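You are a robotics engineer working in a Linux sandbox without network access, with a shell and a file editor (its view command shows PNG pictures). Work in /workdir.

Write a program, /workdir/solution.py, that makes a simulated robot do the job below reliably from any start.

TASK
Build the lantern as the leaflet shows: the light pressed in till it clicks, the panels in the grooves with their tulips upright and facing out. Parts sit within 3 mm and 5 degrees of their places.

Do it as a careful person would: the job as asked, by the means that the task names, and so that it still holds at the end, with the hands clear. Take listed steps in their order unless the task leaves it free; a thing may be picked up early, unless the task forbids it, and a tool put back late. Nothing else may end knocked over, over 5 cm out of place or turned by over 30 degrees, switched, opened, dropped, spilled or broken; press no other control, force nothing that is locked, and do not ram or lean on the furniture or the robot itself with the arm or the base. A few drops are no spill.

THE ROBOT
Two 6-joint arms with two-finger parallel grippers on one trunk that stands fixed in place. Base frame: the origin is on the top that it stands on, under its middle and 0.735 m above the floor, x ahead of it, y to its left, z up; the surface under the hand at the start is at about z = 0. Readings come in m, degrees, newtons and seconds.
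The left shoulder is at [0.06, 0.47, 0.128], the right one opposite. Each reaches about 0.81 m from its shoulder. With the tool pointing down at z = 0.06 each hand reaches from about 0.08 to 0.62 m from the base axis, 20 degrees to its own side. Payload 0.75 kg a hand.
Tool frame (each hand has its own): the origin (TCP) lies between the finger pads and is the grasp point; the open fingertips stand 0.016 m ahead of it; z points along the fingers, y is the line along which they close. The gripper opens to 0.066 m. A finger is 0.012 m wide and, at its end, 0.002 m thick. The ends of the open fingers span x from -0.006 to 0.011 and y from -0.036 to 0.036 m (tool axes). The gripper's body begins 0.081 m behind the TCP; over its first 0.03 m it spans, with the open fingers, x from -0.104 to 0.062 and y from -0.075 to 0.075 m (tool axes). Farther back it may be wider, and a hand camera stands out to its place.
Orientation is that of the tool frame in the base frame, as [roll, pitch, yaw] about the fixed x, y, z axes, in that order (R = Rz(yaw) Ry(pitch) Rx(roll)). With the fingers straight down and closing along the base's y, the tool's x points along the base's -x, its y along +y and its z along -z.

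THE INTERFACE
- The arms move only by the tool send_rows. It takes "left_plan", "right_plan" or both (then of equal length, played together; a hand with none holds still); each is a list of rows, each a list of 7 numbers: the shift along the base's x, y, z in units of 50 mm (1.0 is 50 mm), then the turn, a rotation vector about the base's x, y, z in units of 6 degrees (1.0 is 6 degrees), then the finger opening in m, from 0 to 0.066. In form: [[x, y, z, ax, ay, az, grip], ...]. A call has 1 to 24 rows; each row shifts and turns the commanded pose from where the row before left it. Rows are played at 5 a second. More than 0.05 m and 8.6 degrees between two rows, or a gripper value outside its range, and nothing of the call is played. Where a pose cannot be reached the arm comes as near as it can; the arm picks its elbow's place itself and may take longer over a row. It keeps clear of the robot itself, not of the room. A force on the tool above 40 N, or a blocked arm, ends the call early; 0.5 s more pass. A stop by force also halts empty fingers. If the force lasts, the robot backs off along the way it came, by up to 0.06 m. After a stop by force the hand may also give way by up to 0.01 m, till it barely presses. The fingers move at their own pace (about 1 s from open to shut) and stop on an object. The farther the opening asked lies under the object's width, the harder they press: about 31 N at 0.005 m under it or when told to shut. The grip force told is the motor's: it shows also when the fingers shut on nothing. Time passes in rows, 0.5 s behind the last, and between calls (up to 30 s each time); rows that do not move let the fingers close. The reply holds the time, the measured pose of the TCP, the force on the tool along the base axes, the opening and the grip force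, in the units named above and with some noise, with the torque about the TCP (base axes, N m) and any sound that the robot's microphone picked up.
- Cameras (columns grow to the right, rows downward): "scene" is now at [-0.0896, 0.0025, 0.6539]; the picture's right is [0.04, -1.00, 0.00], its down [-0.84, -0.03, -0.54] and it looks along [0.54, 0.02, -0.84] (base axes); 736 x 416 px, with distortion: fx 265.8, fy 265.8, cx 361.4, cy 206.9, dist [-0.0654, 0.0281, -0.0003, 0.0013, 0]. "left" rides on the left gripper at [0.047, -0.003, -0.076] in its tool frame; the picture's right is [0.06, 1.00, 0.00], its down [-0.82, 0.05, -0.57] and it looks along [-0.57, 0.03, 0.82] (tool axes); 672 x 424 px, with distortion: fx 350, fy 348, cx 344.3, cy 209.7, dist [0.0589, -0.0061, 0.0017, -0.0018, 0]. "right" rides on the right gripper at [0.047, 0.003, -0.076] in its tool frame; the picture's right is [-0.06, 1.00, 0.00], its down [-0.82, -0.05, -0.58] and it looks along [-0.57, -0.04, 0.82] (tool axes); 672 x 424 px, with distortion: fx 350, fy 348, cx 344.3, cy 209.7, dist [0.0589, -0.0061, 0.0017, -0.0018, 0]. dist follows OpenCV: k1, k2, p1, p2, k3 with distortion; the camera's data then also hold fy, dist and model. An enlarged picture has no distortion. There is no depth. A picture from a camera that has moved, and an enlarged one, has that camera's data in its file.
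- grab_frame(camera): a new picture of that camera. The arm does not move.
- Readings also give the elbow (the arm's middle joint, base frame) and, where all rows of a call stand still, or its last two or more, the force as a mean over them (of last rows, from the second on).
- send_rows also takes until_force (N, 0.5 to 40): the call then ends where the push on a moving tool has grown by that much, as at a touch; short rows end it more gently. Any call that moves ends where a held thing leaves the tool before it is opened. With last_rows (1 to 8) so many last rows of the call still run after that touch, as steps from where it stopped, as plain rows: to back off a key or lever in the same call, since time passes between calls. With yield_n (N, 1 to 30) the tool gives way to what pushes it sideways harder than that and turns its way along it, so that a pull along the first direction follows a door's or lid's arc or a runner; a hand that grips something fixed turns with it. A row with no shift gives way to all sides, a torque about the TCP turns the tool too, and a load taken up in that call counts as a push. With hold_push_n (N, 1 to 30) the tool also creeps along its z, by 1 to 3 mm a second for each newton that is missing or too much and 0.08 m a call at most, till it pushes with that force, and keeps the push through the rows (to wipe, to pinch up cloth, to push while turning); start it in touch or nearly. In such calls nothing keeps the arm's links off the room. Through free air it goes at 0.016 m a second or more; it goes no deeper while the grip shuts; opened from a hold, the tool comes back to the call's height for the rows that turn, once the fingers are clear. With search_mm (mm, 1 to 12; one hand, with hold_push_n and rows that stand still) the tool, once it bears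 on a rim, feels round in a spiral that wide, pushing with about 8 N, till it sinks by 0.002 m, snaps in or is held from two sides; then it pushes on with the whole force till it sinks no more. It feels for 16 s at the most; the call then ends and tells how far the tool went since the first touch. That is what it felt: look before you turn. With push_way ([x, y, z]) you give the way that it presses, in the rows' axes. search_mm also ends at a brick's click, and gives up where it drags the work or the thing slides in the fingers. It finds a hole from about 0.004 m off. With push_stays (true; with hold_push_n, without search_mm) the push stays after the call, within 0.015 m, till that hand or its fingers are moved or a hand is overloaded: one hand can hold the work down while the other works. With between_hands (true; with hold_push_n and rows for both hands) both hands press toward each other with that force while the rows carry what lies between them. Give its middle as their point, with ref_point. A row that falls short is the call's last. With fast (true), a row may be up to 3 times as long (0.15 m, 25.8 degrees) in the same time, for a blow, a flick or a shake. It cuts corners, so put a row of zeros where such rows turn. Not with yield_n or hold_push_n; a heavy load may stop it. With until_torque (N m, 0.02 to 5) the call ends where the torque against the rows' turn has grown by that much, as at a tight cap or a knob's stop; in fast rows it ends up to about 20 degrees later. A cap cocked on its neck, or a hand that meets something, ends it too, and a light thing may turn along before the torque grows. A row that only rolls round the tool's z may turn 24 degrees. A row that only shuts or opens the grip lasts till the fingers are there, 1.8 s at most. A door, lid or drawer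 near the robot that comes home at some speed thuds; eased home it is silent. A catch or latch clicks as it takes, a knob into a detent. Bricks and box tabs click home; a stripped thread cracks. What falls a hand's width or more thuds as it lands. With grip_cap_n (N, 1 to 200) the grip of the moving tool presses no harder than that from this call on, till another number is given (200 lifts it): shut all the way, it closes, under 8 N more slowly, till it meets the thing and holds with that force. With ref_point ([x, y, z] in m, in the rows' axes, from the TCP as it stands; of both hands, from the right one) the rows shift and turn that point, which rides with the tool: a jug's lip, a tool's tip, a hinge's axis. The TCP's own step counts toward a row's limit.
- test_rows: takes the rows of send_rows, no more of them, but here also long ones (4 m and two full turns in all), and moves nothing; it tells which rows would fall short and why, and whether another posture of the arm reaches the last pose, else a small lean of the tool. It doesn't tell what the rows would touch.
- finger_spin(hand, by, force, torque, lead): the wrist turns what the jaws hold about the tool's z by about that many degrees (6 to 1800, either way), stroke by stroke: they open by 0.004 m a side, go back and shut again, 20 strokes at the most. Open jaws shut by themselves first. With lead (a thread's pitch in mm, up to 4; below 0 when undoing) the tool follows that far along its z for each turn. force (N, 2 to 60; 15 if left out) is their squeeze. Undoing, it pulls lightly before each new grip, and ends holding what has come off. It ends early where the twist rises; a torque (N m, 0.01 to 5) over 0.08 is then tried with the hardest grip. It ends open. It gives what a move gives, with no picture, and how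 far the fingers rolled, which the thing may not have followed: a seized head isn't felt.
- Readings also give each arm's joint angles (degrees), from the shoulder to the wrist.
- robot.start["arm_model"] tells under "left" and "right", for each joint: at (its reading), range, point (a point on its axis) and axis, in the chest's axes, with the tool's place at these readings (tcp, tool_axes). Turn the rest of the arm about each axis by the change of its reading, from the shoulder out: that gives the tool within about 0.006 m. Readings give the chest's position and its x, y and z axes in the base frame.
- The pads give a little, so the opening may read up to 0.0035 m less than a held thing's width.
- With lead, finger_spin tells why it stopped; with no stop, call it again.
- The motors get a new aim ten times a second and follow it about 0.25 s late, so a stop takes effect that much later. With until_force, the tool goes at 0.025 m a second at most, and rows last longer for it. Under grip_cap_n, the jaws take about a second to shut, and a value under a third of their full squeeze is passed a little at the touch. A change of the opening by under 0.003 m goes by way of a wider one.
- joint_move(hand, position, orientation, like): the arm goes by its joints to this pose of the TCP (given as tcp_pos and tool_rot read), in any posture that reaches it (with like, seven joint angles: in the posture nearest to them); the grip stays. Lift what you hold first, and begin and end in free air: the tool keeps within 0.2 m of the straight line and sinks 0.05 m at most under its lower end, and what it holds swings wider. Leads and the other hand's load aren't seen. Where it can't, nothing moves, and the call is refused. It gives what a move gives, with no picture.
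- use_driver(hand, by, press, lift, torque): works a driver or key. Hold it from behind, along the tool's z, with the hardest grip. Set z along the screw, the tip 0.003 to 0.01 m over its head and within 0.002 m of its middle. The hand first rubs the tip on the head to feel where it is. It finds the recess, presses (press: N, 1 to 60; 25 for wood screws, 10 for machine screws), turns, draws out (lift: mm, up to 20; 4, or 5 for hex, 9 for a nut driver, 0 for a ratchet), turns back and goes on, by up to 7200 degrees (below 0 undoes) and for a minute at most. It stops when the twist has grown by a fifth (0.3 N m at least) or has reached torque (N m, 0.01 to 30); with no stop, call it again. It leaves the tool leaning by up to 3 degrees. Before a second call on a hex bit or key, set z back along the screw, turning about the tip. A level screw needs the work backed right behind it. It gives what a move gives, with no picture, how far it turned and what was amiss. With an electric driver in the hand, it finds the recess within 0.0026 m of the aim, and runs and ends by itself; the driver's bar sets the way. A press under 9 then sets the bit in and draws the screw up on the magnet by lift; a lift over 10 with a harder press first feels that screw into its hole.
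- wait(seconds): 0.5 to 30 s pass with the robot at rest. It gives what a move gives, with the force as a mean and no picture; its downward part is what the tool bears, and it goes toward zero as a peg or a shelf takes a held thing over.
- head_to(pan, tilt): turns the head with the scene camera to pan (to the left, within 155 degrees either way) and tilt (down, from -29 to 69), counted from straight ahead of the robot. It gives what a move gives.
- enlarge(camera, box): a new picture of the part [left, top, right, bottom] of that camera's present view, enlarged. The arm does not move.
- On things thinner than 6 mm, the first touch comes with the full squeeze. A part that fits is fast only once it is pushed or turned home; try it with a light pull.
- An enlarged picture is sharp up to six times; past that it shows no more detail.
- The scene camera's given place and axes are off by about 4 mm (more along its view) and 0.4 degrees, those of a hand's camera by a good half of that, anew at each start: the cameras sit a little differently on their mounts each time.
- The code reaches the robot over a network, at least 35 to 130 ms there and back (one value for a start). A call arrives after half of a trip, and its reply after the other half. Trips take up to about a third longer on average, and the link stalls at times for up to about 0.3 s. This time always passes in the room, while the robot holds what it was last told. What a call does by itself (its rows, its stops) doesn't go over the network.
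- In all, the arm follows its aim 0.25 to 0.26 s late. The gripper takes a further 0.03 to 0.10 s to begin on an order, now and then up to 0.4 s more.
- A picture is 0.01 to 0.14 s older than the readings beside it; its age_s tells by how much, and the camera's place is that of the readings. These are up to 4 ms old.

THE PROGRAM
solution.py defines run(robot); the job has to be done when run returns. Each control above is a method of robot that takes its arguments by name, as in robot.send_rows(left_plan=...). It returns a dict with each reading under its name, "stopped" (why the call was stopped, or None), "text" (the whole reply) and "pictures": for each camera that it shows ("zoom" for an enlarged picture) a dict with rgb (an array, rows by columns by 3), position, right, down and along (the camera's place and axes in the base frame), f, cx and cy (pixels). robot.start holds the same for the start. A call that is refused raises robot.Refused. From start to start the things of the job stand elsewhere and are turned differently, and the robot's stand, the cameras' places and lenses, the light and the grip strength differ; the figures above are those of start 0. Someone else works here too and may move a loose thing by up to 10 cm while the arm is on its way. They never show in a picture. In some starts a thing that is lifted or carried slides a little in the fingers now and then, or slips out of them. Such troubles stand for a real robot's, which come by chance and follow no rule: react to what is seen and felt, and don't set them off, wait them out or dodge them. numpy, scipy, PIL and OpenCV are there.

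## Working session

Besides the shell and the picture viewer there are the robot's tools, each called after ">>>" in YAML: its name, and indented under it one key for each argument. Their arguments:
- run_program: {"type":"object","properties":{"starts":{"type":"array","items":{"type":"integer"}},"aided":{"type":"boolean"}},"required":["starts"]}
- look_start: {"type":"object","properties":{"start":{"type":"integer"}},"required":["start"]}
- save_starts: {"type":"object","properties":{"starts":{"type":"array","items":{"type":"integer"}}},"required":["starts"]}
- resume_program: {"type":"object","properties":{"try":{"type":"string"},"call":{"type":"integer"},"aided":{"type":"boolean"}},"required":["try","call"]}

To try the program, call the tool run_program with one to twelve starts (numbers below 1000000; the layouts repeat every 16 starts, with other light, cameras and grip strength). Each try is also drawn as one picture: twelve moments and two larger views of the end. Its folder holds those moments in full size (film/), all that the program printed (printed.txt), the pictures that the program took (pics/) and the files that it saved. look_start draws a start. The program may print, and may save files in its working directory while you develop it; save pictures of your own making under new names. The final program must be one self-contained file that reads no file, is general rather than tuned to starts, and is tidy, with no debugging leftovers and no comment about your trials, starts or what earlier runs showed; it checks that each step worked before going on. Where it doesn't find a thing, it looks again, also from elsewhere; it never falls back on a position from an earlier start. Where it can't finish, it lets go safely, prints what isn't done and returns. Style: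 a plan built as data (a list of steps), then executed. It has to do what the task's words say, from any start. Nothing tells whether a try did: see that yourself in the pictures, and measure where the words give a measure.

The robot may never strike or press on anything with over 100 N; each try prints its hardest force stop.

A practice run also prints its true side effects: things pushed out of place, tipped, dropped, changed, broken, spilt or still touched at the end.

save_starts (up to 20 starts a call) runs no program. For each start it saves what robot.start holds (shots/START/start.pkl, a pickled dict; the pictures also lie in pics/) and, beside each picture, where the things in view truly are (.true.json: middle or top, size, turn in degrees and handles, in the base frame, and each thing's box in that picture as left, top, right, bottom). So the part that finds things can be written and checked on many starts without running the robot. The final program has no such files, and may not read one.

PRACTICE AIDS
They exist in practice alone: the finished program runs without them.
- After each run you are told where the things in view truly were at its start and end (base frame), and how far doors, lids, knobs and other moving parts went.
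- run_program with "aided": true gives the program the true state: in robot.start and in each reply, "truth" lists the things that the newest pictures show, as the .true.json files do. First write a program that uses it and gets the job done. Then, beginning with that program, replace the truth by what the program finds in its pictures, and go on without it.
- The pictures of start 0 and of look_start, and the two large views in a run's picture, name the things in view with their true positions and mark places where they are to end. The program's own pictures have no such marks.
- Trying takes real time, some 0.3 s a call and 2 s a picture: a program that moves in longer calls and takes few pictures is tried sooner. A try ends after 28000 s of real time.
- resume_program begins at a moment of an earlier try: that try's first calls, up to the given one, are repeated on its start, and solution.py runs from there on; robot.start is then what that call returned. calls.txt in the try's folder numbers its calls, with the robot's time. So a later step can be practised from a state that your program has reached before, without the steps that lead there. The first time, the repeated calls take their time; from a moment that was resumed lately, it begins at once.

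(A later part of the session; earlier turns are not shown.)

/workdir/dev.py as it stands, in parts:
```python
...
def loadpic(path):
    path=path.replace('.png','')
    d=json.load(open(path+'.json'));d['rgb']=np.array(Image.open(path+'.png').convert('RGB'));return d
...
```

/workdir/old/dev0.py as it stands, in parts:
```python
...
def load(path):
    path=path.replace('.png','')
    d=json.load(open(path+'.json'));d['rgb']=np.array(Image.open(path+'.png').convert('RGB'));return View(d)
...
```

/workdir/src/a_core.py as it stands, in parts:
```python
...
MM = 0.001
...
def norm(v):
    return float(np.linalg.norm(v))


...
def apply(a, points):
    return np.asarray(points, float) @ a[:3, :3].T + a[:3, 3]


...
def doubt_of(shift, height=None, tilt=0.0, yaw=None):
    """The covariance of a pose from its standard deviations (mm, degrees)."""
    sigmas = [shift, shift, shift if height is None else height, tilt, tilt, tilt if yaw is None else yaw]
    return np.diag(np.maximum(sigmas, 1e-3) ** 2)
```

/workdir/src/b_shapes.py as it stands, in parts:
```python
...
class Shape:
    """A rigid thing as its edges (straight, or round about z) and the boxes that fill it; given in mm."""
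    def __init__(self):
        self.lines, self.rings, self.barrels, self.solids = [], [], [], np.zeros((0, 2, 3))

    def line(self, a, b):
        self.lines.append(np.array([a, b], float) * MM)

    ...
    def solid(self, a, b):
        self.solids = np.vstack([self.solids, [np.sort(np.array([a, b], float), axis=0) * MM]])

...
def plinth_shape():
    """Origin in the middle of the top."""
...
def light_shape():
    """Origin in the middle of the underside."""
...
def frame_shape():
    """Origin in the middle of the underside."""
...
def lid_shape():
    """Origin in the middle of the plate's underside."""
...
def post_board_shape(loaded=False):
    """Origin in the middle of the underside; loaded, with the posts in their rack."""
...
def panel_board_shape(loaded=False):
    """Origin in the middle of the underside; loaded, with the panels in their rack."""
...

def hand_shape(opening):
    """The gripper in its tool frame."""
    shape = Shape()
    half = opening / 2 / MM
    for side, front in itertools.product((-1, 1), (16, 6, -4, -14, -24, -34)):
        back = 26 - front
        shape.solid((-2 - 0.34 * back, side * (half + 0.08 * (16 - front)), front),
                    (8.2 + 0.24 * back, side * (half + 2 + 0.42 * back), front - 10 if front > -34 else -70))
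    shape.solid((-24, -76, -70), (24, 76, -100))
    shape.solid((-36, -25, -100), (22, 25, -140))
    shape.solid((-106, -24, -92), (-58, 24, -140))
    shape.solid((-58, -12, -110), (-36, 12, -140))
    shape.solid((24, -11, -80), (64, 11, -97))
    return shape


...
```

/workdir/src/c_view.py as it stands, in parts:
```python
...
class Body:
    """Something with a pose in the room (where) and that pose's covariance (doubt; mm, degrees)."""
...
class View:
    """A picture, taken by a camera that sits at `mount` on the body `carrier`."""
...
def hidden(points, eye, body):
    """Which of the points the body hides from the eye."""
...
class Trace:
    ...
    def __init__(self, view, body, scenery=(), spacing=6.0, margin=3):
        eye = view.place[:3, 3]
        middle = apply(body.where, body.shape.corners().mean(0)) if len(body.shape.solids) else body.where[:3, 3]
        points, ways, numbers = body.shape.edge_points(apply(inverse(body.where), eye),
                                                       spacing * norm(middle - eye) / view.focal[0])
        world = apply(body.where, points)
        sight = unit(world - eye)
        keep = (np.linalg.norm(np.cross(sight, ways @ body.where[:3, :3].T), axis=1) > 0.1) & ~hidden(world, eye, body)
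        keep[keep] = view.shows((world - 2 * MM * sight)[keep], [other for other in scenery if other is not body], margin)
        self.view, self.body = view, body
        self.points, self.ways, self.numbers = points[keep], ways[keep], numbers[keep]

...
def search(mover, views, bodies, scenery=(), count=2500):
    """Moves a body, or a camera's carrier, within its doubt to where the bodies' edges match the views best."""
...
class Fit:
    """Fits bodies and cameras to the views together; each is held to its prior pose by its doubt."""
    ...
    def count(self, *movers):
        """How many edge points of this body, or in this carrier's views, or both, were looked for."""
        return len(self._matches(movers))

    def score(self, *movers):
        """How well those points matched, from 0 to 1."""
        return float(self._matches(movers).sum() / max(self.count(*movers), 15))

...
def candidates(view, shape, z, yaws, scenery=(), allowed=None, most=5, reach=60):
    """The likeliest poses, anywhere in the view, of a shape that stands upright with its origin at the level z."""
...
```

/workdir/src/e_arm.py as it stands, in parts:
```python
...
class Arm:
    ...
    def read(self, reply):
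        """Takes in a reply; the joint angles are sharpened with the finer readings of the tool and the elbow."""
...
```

View /workdir/pics/m.png

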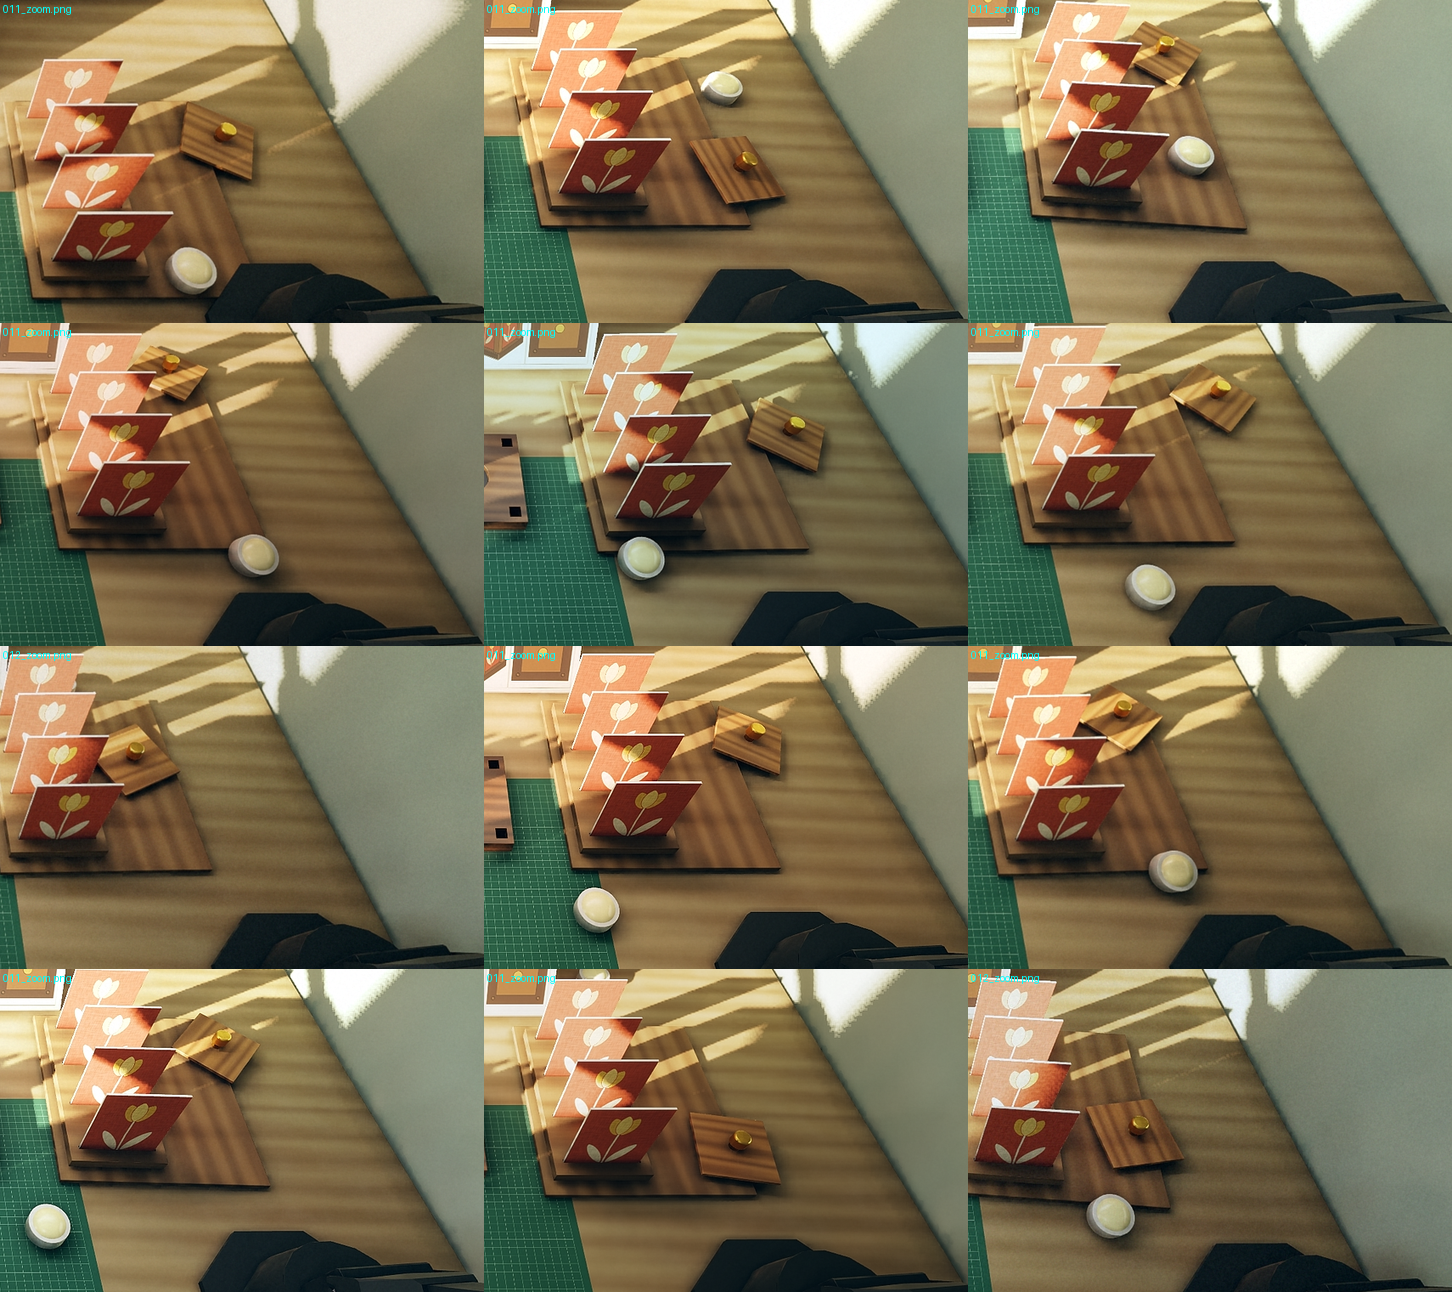

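```bash
cd /workdir; python3 - <<'EOF'
s=open('src/b_shapes.py').read()
s=s.replace('''def hand_shape(opening):''','''def leaflet_shape():
    """Origin in the middle of the lower edge; it leans back towards +x."""
    shape = Shape()
    corners = [(0, -210, 2), (0, 210, 2), (183, 210, 264), (183, -210, 264)]
    for a, b in zip(corners, corners[1:] + corners[:1]):
        shape.line(a, b)
    for k in range(8):
        shape.solid((23 * k + 10, -210, 0), (193, 210, 33 * k + 30))
    shape.see_through = True
    return shape


def hand_shape(opening):''')
s=s.replace("np.zeros((0, 2, 3))\n","np.zeros((0, 2, 3))\n        self.see_through = False  # whether the boxes are too rough to hide the shape's own edges\n")
open('src/b_shapes.py','w').write(s)
s=open('src/c_view.py').read()
s=s.replace("axis=1) > 0.1) & ~hidden(world, eye, body)\n","axis=1) > 0.1\n        if not body.shape.see_through:\n            keep &= ~hidden(world, eye, body)\n").replace("keep = (np.linalg.norm(np.cross(sight","keep = np.linalg.norm(np.cross(sight")
open('src/c_view.py','w').write(s)
EOF
cat >> dev.py <<'EOF'
def truth(s):
    T={}
    for c in('scene','left','right'):
        for x in json.load(open(f'/workdir/shots/{s%16}/pics/000_{c}.true.json'))['things']:
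            L=T.setdefault(x['name'],[])
            if all(y['centre']!=x['centre'] for y in L): L.append(x)
    return T
EOF
cat > t7.py <<'EOF'
from dev import *
for s in map(int,sys.argv[1:]):
    T=truth(s);f=sorted(glob.glob(f'runs/008_start{s}/pics/*zoom.png'));head=Body('h',where=View(loadpic(f[0])).told)
    V=[View(loadpic(x),head) for x in f];W=View(loadpic(sorted(glob.glob(f'runs/008_start{s}/pics/*scene.png'))[-1]),head)
    known=[];out=[]
    for name,shape,z,yaws,d,vs in (('lantern leaflet',leaflet_shape(),0,range(-12,13,3),doubt_of(8,3,.3,2),[W]),('lantern plinth',plinth_shape(),.028,range(-45,45,5),doubt_of(5,5,.3,3),V),('post board',post_board_shape(True),0,range(-21,22,3),doubt_of(6,5,.3,2),V[:1]),('panel board',panel_board_shape(True),0,range(-21,22,3),doubt_of(6,5,.3,2),V[1:]),('top frame',frame_shape(),.021,range(-45,45,5),doubt_of(5,5,.3,3),V[:1]),('puck light',light_shape(),.006,[0],doubt_of(4,4,8,0),V),('lantern lid',lid_shape(),.014,range(-45,45,6),doubt_of(5,4,5,4),V[1:])):
        t0=time.time();res=[]
        for v in vs:
            for w in candidates(v,shape,z,yaws,known,most=4):
                b=Body(name,shape,w,d);search(b,vs,[b],known);F=Fit(vs,[b],known);res.append((F.score(b),F.count(b),b))
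        res.sort(key=lambda r:-r[0]*min(1,r[1]/60));b=res[0][2];known.append(b)
        other=max([r[0]*min(1,r[1]/60) for r in res if norm(r[2].where[:3,3]-b.where[:3,3])>.02] or [0])
        t=T.get(name,[None])[0];e=(apply(b.where,shape.corners().mean(0))-t['centre'])/MM if t else 0
        out.append('%s %.2f/%.2f %s %.0fs'%(name[-6:],res[0][0],other,np.round(e).astype(int),time.time()-t0))
    print(s,' | '.join(out),flush=True)
EOF
export OMP_NUM_THREADS=1; (python3 t7.py 1 2 3 4 5 7 > o1.txt 2>&1 & python3 t7.py 8 11 12 13 14 15 > o2.txt 2>&1; wait); cat o1.txt o2.txt | tr -s ' '
```

```text
1 eaflet 0.58/0.55 [10 -2 2] 0s | plinth 0.93/0.80 [3 2 3] 2s | board 0.76/0.58 [ 4 3 72] 2s | board 0.72/0.64 [ 2 3 61] 2s | frame 0.90/0.57 [4 2 1] 2s | light 0.67/0.64 [-39 283 -6] 0s | rn lid 0.85/0.77 [-114 338 -10] 1s
2 eaflet 0.66/0.49 [-18 6 -9] 0s | plinth 0.93/0.77 [ 0 4 -3] 2s | board 0.80/0.64 [ 0 5 65] 2s | board 0.76/0.61 [ 0 5 52] 2s | frame 0.91/0.88 [ 1 6 -6] 1s | light 0.78/0.66 [-135 462 10] 0s | rn lid 0.73/0.27 [-34 234 -6] 1s
3 eaflet 0.64/0.55 [ 31 -8 -13] 0s | plinth 0.90/0.72 [7 5 7] 2s | board 0.79/0.63 [ 7 5 77] 2s | board 0.79/0.61 [ 5 6 64] 2s | frame 0.90/0.79 [10 7 3] 1s | light 0.64/0.64 [-138 313 -3] 0s | rn lid 0.81/0.77 [-298 413 -1] 1s
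4 eaflet 0.61/0.46 [-19 0 -9] 0s | plinth 0.92/0.80 [ 1 1 -5] 2s | board 0.80/0.65 [ 3 1 63] 2s | board 0.74/0.59 [ 0 1 50] 2s | frame 0.90/0.75 [ 3 1 -7] 1s | light 0.92/0.76 [ 2 -1 -8] 0s | rn lid 0.81/0.72 [-4 3 -2] 1s
5 eaflet 0.59/0.53 [ 0 -5 5] 0s | plinth 0.92/0.77 [ 0 -4 2] 2s | board 0.81/0.65 [ 1 -3 69] 2s | board 0.75/0.65 [-2 -4 58] 2s | frame 0.90/0.82 [ 2 -4 -1] 1s | light 0.94/0.67 [ 1 -5 -1] 0s | rn lid 0.85/0.81 [-1 -5 1] 1s
7 eaflet 0.59/0.55 [ 9 5 -7] 0s | plinth 0.92/0.78 [5 7 4] 2s | board 0.78/0.63 [ 3 8 73] 2s | board 0.76/0.61 [ 6 7 59] 2s | frame 0.89/0.83 [5 9 1] 1s | light 0.89/0.65 [6 5 2] 0s | rn lid 0.83/0.77 [9 6 2] 1s
8 eaflet 0.66/0.56 [-14 -7 -3] 1s | plinth 0.89/0.71 [ 1 -5 3] 2s | board 0.79/0.62 [ 1 -5 71] 3s | board 0.77/0.61 [-1 -5 60] 3s | frame 0.89/0.59 [ 2 -5 2] 2s | light 0.64/0.64 0 0s | rn lid 0.84/0.83 [ 1 -7 1] 1s
11 eaflet 0.62/0.57 [-14 11 -6] 0s | plinth 0.91/0.81 [ 4 10 -3] 2s | board 0.81/0.66 [ 4 11 68] 2s | board 0.75/0.59 [ 4 11 52] 2s | frame 0.90/0.85 [ 3 11 0] 1s | light 0.91/0.66 [ 2 11 2] 0s | rn lid 0.73/0.19 [-156 260 -4] 1s
12 eaflet 0.63/0.60 [-17 2 -7] 0s | plinth 0.90/0.76 [ 4 3 -4] 2s | board 0.79/0.66 [ 4 4 66] 2s | board 0.75/0.58 [-2 6 60] 2s | frame 0.91/0.86 [ 6 4 -6] 1s | light 0.76/0.66 [100 380 2] 0s | rn lid 0.84/0.82 [ 2 2 -5] 1s
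13 eaflet 0.63/0.55 [-11 9 -3] 0s | plinth 0.93/0.78 [5 8 2] 2s | board 0.80/0.68 [ 4 9 73] 2s | board 0.77/0.60 [ 6 9 58] 2s | frame 0.92/0.83 [4 9 3] 1s | light 0.95/0.68 [5 6 2] 0s | rn lid 0.87/0.74 [-256 413 1] 1s
14 eaflet 0.64/0.56 [-19 0 -6] 0s | plinth 0.92/0.78 [-1 -1 -1] 2s | board 0.80/0.67 [-1 0 69] 2s | board 0.77/0.59 [-2 0 55] 2s | frame 0.91/0.89 [ 0 1 -3] 1s | light 0.75/0.67 [-302 294 5] 0s | rn lid 0.80/0.65 [-2 0 0] 1s
15 eaflet 0.60/0.56 [-28 -3 -5] 0s | plinth 0.92/0.79 [-10 -2 1] 2s | board 0.79/0.67 [-10 -1 68] 2s | board 0.80/0.61 [-11 0 63] 2s | frame 0.92/0.83 [-8 -1 -4] 1s | light 0.93/0.66 [-8 -5 -1] 0s | rn lid 0.91/0.30 [-6 -6 -2] 1s
```

```bash
cd /workdir && ls -la . src runs && wc -l src/*.py && cat build.sh devrun.py dev.py
```

```text
.:
total 140
drwxr-xr-x  8 agent agent  4096 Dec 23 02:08 .
drwxr-xr-x 22 root  root   4096 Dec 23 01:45 ..
-rwxr-xr-x  1 agent agent   136 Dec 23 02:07 build.sh
-rw-r--r--  1 agent agent  3191 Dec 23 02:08 dev.py
-rw-r--r--  1 agent agent   211 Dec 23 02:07 devrun.py
-rw-r--r--  1 agent agent   327 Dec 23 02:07 e1.py
-rw-r--r--  1 agent agent   810 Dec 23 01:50 mont.py
-rw-r--r--  1 agent agent  1404 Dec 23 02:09 o1.txt
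-rw-r--r--  1 agent agent  1421 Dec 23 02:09 o2.txt
drwxr-xr-x  2 agent agent  4096 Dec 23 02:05 old
drwxr-xr-x  2 agent agent  4096 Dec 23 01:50 pics
drwxr-xr-x 20 agent agent  4096 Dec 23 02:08 runs
drwxr-xr-x 18 agent agent  4096 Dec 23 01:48 shots
-rw-r--r--  1 agent agent 47384 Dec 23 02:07 solution.py
drwxr-xr-x  2 agent agent  4096 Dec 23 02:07 src
drwxr-xr-x  3 agent agent  4096 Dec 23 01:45 start0
-rw-r--r--  1 agent agent  1612 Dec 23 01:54 t1.py
-rw-r--r--  1 agent agent   233 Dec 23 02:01 t2.py
-rw-r--r--  1 agent agent   138 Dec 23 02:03 t3.py
-rw-r--r--  1 agent agent  1063 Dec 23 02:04 t4.py
-rw-r--r--  1 agent agent  4048 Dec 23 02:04 t5.py
-rw-r--r--  1 agent agent   856 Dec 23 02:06 t6.py
-rw-r--r--  1 agent agent  1541 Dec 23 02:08 t7.py

runs:
total 80
drwxr-xr-x 20 agent agent 4096 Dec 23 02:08 .
drwxr-xr-x  8 agent agent 4096 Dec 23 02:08 ..
drwxr-xr-x  4 agent agent 4096 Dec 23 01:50 002_start0
drwxr-xr-x  4 agent agent 4096 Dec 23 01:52 003_start0
drwxr-xr-x  4 agent agent 4096 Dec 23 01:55 004_start0
drwxr-xr-x  4 agent agent 4096 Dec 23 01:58 005_start0
drwxr-xr-x  4 agent agent 4096 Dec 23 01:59 006_start0
drwxr-xr-x  4 agent agent 4096 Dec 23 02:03 007_start0
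drwxr-xr-x  4 agent agent 4096 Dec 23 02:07 008_start1
drwxr-xr-x  4 agent agent 4096 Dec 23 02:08 008_start11
drwxr-xr-x  4 agent agent 4096 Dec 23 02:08 008_start12
drwxr-xr-x  4 agent agent 4096 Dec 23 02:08 008_start13
drwxr-xr-x  4 agent agent 4096 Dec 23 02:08 008_start14
drwxr-xr-x  4 agent agent 4096 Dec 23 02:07 008_start15
drwxr-xr-x  4 agent agent 4096 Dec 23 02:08 008_start2
drwxr-xr-x  4 agent agent 4096 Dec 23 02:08 008_start3
drwxr-xr-x  4 agent agent 4096 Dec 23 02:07 008_start4
drwxr-xr-x  4 agent agent 4096 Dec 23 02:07 008_start5
drwxr-xr-x  4 agent agent 4096 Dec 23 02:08 008_start7
drwxr-xr-x  4 agent agent 4096 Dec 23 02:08 008_start8

src:
total 64
drwxr-xr-x 2 agent agent  4096 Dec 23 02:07 .
drwxr-xr-x 8 agent agent  4096 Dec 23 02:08 ..
-rw-r--r-- 1 agent agent  2083 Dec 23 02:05 a_core.py
-rw-r--r-- 1 agent agent  9154 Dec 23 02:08 b_shapes.py
-rw-r--r-- 1 agent agent 16009 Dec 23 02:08 c_view.py
-rw-r--r-- 1 agent agent  3769 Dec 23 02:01 d_chain.py
-rw-r--r-- 1 agent agent  8572 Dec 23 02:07 e_arm.py
-rw-r--r-- 1 agent agent  7828 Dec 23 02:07 f_rig.py
   81 src/a_core.py
  215 src/b_shapes.py
  294 src/c_view.py
   62 src/d_chain.py
  171 src/e_arm.py
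  146 src/f_rig.py
  969 total
#!/bin/bash
cd /workdir; cat src/[a-y]_*.py devrun.py "$@" > solution.py; python3 -c "import ast;ast.parse(open('solution.py').read())"
import pickle, time, traceback
np.set_printoptions(precision=2,suppress=True,linewidth=200)
def P(*a): print(*[round(float(x),2) if isinstance(x,(float,np.floating)) else x for x in a],file=open('out.txt','a'))
import glob,json,pickle,sys,time
from PIL import Image
for _f in sorted(glob.glob('/workdir/src/[a-y]_*.py')): exec(compile(open(_f).read(),_f,'exec'))
np.set_printoptions(precision=2,suppress=True,linewidth=200)
def loadpic(path):
    path=path.replace('.png','')
    d=json.load(open(path+'.json'));d['rgb']=np.array(Image.open(path+'.png').convert('RGB'));return d
def draw(view,bodies,scenery=(),scale=1,col=(0,255,255)):
    im=cv2.resize(view.rgb,None,fx=scale,fy=scale,interpolation=cv2.INTER_CUBIC)
    for b in bodies:
        t=Trace(view,b,list(bodies)+list(scenery),spacing=3)
        for p in t.pixels(): cv2.circle(im,tuple(np.round((p+0.5)*scale-0.5).astype(int)),1,col,-1)
    return im
def save(ims,cols=2,name='/workdir/pics/m.png',scale=1):
    if isinstance(ims,np.ndarray): ims=[ims];cols=1
    h=max(i.shape[0] for i in ims);w=max(i.shape[1] for i in ims)
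    o=np.zeros((h*((len(ims)+cols-1)//cols),w*cols,3),np.uint8)
    for k,i in enumerate(ims): o[(k//cols)*h:(k//cols)*h+i.shape[0],(k%cols)*w:(k%cols)*w+i.shape[1]]=i
    if scale!=1:o=cv2.resize(o,None,fx=scale,fy=scale,interpolation=cv2.INTER_AREA)
    Image.fromarray(o).save(name)
def told(r,h): return pose(r[h+'_tcp_pos'],Rotation.from_euler('xyz',r[h+'_tool_rot'],degrees=True).as_matrix())
def fit_params(make,p0,pd,groups,scenery=(),sig=(4,3,2,1.2,0.9,0.9),priors=None):
    """groups: (views, body)"""
    p=np.array(p0,float);n=len(p);pri=priors or [b.where for _,b in groups]
    for s in sig:
      for it in range(2):
        N=n+6*len(groups);H=np.zeros((N,N));g=np.zeros(N)
        H[:n,:n]=np.diag(1/np.array(pd,float)**2);g[:n]=H[:n,:n]@(np.array(p0)-p)
        sh=make(*p);alt=[make(*(p+1e-5*e)) for e in np.eye(n)]
        for i,(vs,b) in enumerate(groups):
            b.shape=sh;w=b.where
            sl=slice(n+6*i,n+6*i+6);P=np.linalg.inv(b.doubt);H[sl,sl]+=P;g[sl]+=P@gap(w,pri[i])
            for v in vs:
                t=Trace(v,b,scenery,spacing=3)
                if len(t)<3: continue
                t.feel(int(2.5*s)+1);off,wt=t.residuals(s)
                J=np.zeros((len(t),N));J[:,sl]=t.slopes(w[:3,3])
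                mid=apply(w,sh.corners().mean(0)) if len(sh.solids) else w[:3,3]
                eye=apply(inverse(w),v.place[:3,3]);step=3*norm(mid-v.place[:3,3])/v.focal[0]
                allp=sh.edge_points(eye,step)[0]
                idx=[np.argmin(((allp-q)**2).sum(1)) for q in t.points]
                for k in range(n):
                    a=alt[k].edge_points(eye,step)[0]
                    if len(a)==len(allp): J[:,k]=((v.project(apply(w,a[idx]))-t.origin)*t.normal).sum(1)/1e-5
                wt=wt/s**2/np.sqrt(np.bincount(t.numbers)[t.numbers])
                H+=J.T@(J*wt[:,None]);g+=J.T@(off*wt)
        d=np.linalg.solve(H,g);p+=d[:n]
        for i,(_,b) in enumerate(groups): b.where=nudged(b.where,d[n+6*i:n+6*i+6])
    return p,np.sqrt(np.diag(np.linalg.inv(H)))[:n]
def truth(s):
    T={}
    for c in('scene','left','right'):
        for x in json.load(open(f'/workdir/shots/{s%16}/pics/000_{c}.true.json'))['things']:
            L=T.setdefault(x['name'],[])
            if all(y['centre']!=x['centre'] for y in L): L.append(x)
    return T
```

```bash
cd /workdir && cat src/a_core.py src/b_shapes.py
```

```text
import itertools

import cv2
import numpy as np
from scipy.spatial.transform import Rotation

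MM = 0.001
UP = np.array([0.0, 0.0, 1.0])


# ---------------------------------------------------------------- geometry
def unit(v):
    v = np.asarray(v, float)
    return v / np.maximum(np.linalg.norm(v, axis=-1, keepdims=True), 1e-12)


def norm(v):
    return float(np.linalg.norm(v))


def wrap(angle, period=360.0):
    return (angle + period / 2) % period - period / 2


def turn(vector):
    """Rotation matrix of a rotation vector in degrees."""
    return cv2.Rodrigues(np.radians(np.asarray(vector, float)))[0]


def turn_of(matrix):
    """Rotation vector, in degrees, of a rotation matrix."""
    return Rotation.from_matrix(matrix[:3, :3]).as_rotvec(degrees=True)


def pose(position=(0, 0, 0), rotation=None, yaw=0.0):
    result = np.eye(4)
    result[:3, :3] = turn([0, 0, yaw]) if rotation is None else rotation
    result[:3, 3] = position
    return result


def inverse(a):
    return pose(-a[:3, :3].T @ a[:3, 3], a[:3, :3].T)


def apply(a, points):
    return np.asarray(points, float) @ a[:3, :3].T + a[:3, 3]


def shifted(a, shift):
    return pose(a[:3, 3] + shift, a[:3, :3])


def raised(a, height):
    return shifted(a, UP * height)


def nudged(a, step):
    """The pose shifted by step[:3] (mm) and turned about its own origin by step[3:] (degrees)."""
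    return pose(a[:3, 3] + np.asarray(step[:3]) * MM, turn(step[3:]) @ a[:3, :3])


def gap(a, b):
    """The step that nudges pose a into pose b."""
    return np.r_[(b[:3, 3] - a[:3, 3]) / MM, turn_of(b[:3, :3] @ a[:3, :3].T)]


def yaw_of(a):
    return float(np.degrees(np.arctan2(a[1, 0] - a[0, 1], a[0, 0] + a[1, 1])))


def tilt_of(a):
    return float(np.degrees(np.arccos(np.clip(a[2, 2], -1, 1))))


def doubt_of(shift, height=None, tilt=0.0, yaw=None):
    """The covariance of a pose from its standard deviations (mm, degrees)."""
    sigmas = [shift, shift, shift if height is None else height, tilt, tilt, tilt if yaw is None else yaw]
    return np.diag(np.maximum(sigmas, 1e-3) ** 2)


# ---------------------------------------------------------------- the kit
class Shape:
    """A rigid thing as its edges (straight, or round about z) and the boxes that fill it; given in mm."""

    def __init__(self):
        self.lines, self.rings, self.barrels, self.solids = [], [], [], np.zeros((0, 2, 3))
        self.see_through = False  # whether the boxes are too rough to hide the shape's own edges

    def line(self, a, b):
        self.lines.append(np.array([a, b], float) * MM)

    def outline(self, corners, z):
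        for a, b in zip(corners, corners[1:] + corners[:1]):
            self.line((*a, z), (*b, z))

    def prism(self, corners, low, high):
        self.outline(corners, low)
        self.outline(corners, high)
        for corner in corners:
            self.line((*corner, low), (*corner, high))

    def solid(self, a, b):
        self.solids = np.vstack([self.solids, [np.sort(np.array([a, b], float), axis=0) * MM]])

    def box(self, low, high):
        self.prism([(low[0], low[1]), (high[0], low[1]), (high[0], high[1]), (low[0], high[1])], low[2], high[2])
        self.solid(low, high)

    def ring(self, z, radius, x=0.0, y=0.0):
        self.rings.append(np.array([x, y, z, radius], float) * MM)

    def barrel(self, low, high, radius, x=0.0, y=0.0):
        self.barrels.append(np.array([x, y, low, high, radius], float) * MM)
        for angle in np.radians([12, 28, 45, 62, 78]):
            a, b = radius * np.cos(angle), radius * np.sin(angle)
            self.solid((x - a, y - b, low), (x + a, y + b, high))

    def corners(self):
        return np.array(list(itertools.product(*zip(self.solids[:, 0].min(0), self.solids[:, 1].max(0)))))

    def skin(self, step=0.014):
        """Points all over the surface."""
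        points = []
        for low, high in self.solids:
            ticks = [np.linspace(a, b, int(np.ceil((b - a) / step)) + 1) for a, b in zip(low, high)]
            grid = np.stack(np.meshgrid(*ticks), -1).reshape(-1, 3)
            points.append(grid[((grid == low) | (grid == high)).any(1)])
        return np.vstack(points)

    def edge_points(self, eye, step):
        """Points along the edges as seen from eye (in the shape's axes), their directions and edge numbers."""
        lines = list(self.lines)
        for x, y, low, high, radius in self.barrels:
            away = eye[:2] - (x, y)
            spread = np.arccos(min(1.0, radius / max(norm(away), 1e-6)))
            for angle in np.arctan2(away[1], away[0]) + np.array([-spread, spread]):
                foot = (x + radius * np.cos(angle), y + radius * np.sin(angle))
                lines.append(np.array([(*foot, low), (*foot, high)]))
        lines = np.array(lines).reshape(-1, 2, 3)
        spans = lines[:, 1] - lines[:, 0]
        counts = np.clip(np.linalg.norm(spans, axis=1) / step + 0.6, 0, 30).astype(int)
        numbers = [np.repeat(np.arange(len(lines)), counts)]
        shares = (np.arange(counts.sum()) - (np.cumsum(counts) - counts)[numbers[0]] + 0.5) / counts[numbers[0]]
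        points, ways = [lines[numbers[0], 0] + spans[numbers[0]] * shares[:, None]], [unit(spans)[numbers[0]]]
        for k, (x, y, z, radius) in enumerate(self.rings):
            quarter = int(np.clip(np.pi * radius / 2 / step, 1, 14))
            angles = np.linspace(0, 2 * np.pi, 4 * quarter, endpoint=False)
            points.append(np.c_[x + radius * np.cos(angles), y + radius * np.sin(angles), z + 0 * angles])
            ways.append(np.c_[-np.sin(angles), np.cos(angles), 0 * angles])
            numbers.append(len(lines) + 4 * k + np.arange(4 * quarter) // quarter)
        return np.vstack(points), np.vstack(ways), np.concatenate(numbers)


def square(half, x=0.0, y=0.0):
    return [(x - half, y - half), (x + half, y - half), (x + half, y + half), (x - half, y + half)]


PLINTH_TOP, BOARD_TOP, RACK_TOP, RAIL_TOP = 28, 9, 25, 21  # heights over the table
CORNER = 55  # of the posts from the lantern's middle, along either side
RECESS_DEPTH, TENON, POST, PEG = 10, 15, 129, 14
PANEL_HALF, PANEL_HEIGHT, FRAME_THICK, WINDOW = 49, 128, 9, 42
LID_PLUG, LID_THICK, KNOB = 7, 5, 24
RACK_POSTS = [(-105, y) for y in (-96, -32, 32, 96)]  # on their boards
RACK_PANELS = [(x, 60) for x in (-105, -35, 35, 105)]


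def plinth_shape():
    """Origin in the middle of the top."""
    shape = Shape()
    shape.box((-70, -70, -PLINTH_TOP), (70, 70, 0))
    shape.ring(0, 25.4)
    for x, y in square(CORNER):
        shape.outline(square(7, x, y), 0)
    return shape


def light_shape():
    """Origin in the middle of the underside."""
    shape = Shape()
    shape.barrel(0, 21, 25)
    for z, radius in ((0, 25), (21, 25), (21, 20)):
        shape.ring(z, radius)
    shape.solid((-10, -10, 0), (10, 10, 25))
    return shape


def post_shape():
    """Origin in the middle of the shoulder; the grooves face +x and +y."""
    shape = Shape()
    side, floor = 2.1, 5.4
    shape.prism([(-10, -10), (10, -10), (10, -side), (floor, -side), (floor, side), (10, side), (10, 10),
                 (side, 10), (side, floor), (-side, floor), (-side, 10), (-10, 10)], 0, POST)
    shape.lines = [line for line in shape.lines if line[:, 2].min() > 0 or np.abs(line[:, :2]).max(1).min() > 9 * MM]
    for a, b in (((-10, -10), (10, -side)), ((-10, -10), (-side, 10)), ((-10, -10), (floor, floor)),
                 ((side, side), (10, 10))):
        shape.solid((*a, 0), (*b, POST))
    shape.box((-6.6, -6.6, -TENON), (6.6, 6.6, 1))
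    shape.barrel(POST, POST + PEG - 3, 3.9)
    shape.ring(POST + PEG, 2.5)
    shape.solid((-1.8, -1.8, POST), (1.8, 1.8, POST + PEG))
    return shape


def panel_shape():
    """Origin in the middle of the lower edge; the tulip faces -x."""
    shape = Shape()
    shape.box((-1.5, -PANEL_HALF, 0), (1.5, PANEL_HALF, PANEL_HEIGHT))
    return shape


def frame_shape():
    """Origin in the middle of the underside."""
    shape = Shape()
    shape.prism(square(70), 0, FRAME_THICK)
    shape.prism(square(WINDOW), 0, FRAME_THICK)
    for x, y in square(CORNER):
        shape.ring(FRAME_THICK, 4.3, x, y)
    for side in (-1, 1):
        shape.solid((-70, side * WINDOW, 0), (70, side * 70, FRAME_THICK))
        shape.solid((side * WINDOW, -70, 0), (side * 70, 70, FRAME_THICK))
    return shape


def lid_shape():
    """Origin in the middle of the plate's underside."""
    shape = Shape()
    shape.box((-48, -48, 0), (48, 48, LID_THICK))
    shape.solid((-41, -41, -LID_PLUG), (41, 41, 1))
    shape.barrel(LID_THICK, LID_THICK + 10, 6.7)
    shape.barrel(LID_THICK + 10, LID_THICK + KNOB - 0.6, 10.6)
    for z, radius in ((0, 6.7), (10, 10.6), (KNOB - 0.5, 10.3)):
        shape.ring(LID_THICK + z, radius)
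    return shape


def post_board_shape(loaded=False):
    """Origin in the middle of the underside; loaded, with the posts in their rack."""
    shape = Shape()
    shape.box((-145, -135, 0), (145, 135, BOARD_TOP))
    shape.box((-122, -120, BOARD_TOP), (-88, 120, RACK_TOP))
    for x, y in RACK_POSTS if loaded else ():
        shape.box((x - 10, y - 10, RACK_TOP), (x + 10, y + 10, RACK_TOP + POST))
        shape.barrel(RACK_TOP + POST, RACK_TOP + POST + PEG - 3, 3.9, x, y)
    return shape


def panel_board_shape(loaded=False):
    """Origin in the middle of the underside; loaded, with the panels in their rack."""
    shape = Shape()
    shape.box((-145, -135, 0), (145, 135, BOARD_TOP))
    shape.box((-123, -1, BOARD_TOP), (123, 121, RACK_TOP))
    for x, y in RACK_PANELS if loaded else ():
        shape.box((x + 1.5, y - PANEL_HALF, RACK_TOP), (x + 4.5, y + PANEL_HALF, BOARD_TOP + PANEL_HEIGHT))
    return shape


def leaflet_shape():
    """Origin in the middle of the lower edge; it leans back towards +x."""
    shape = Shape()
    corners = [(0, -210, 2), (0, 210, 2), (183, 210, 264), (183, -210, 264)]
    for a, b in zip(corners, corners[1:] + corners[:1]):
        shape.line(a, b)
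    for k in range(8):
        shape.solid((23 * k + 10, -210, 0), (193, 210, 33 * k + 30))
    shape.see_through = True
    return shape


def hand_shape(opening):
    """The gripper in its tool frame."""
    shape = Shape()
    half = opening / 2 / MM
    for side, front in itertools.product((-1, 1), (16, 6, -4, -14, -24, -34)):
        back = 26 - front
        shape.solid((-2 - 0.34 * back, side * (half + 0.08 * (16 - front)), front),
                    (8.2 + 0.24 * back, side * (half + 2 + 0.42 * back), front - 10 if front > -34 else -70))
    shape.solid((-24, -76, -70), (24, 76, -100))
    shape.solid((-36, -25, -100), (22, 25, -140))
    shape.solid((-106, -24, -92), (-58, 24, -140))
    shape.solid((-58, -12, -110), (-36, 12, -140))
    shape.solid((24, -11, -80), (64, 11, -97))
    return shape


def fingertip_shape(opening):
    """The edges of the fingers that their own camera sees, in the tool frame."""
    shape = Shape()
    half = opening / 2 / MM
    for side in (-1, 1):
        shape.line((8.2, side * half, 16), (-1.8, side * half, 16))
        shape.line((-1.8, side * half, 16), (-17.3, side * (half + 4.1), -30))
        shape.line((8.2, side * (half + 1.8), 16), (15.4, side * (half + 17.2), -20))
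    return shape
```

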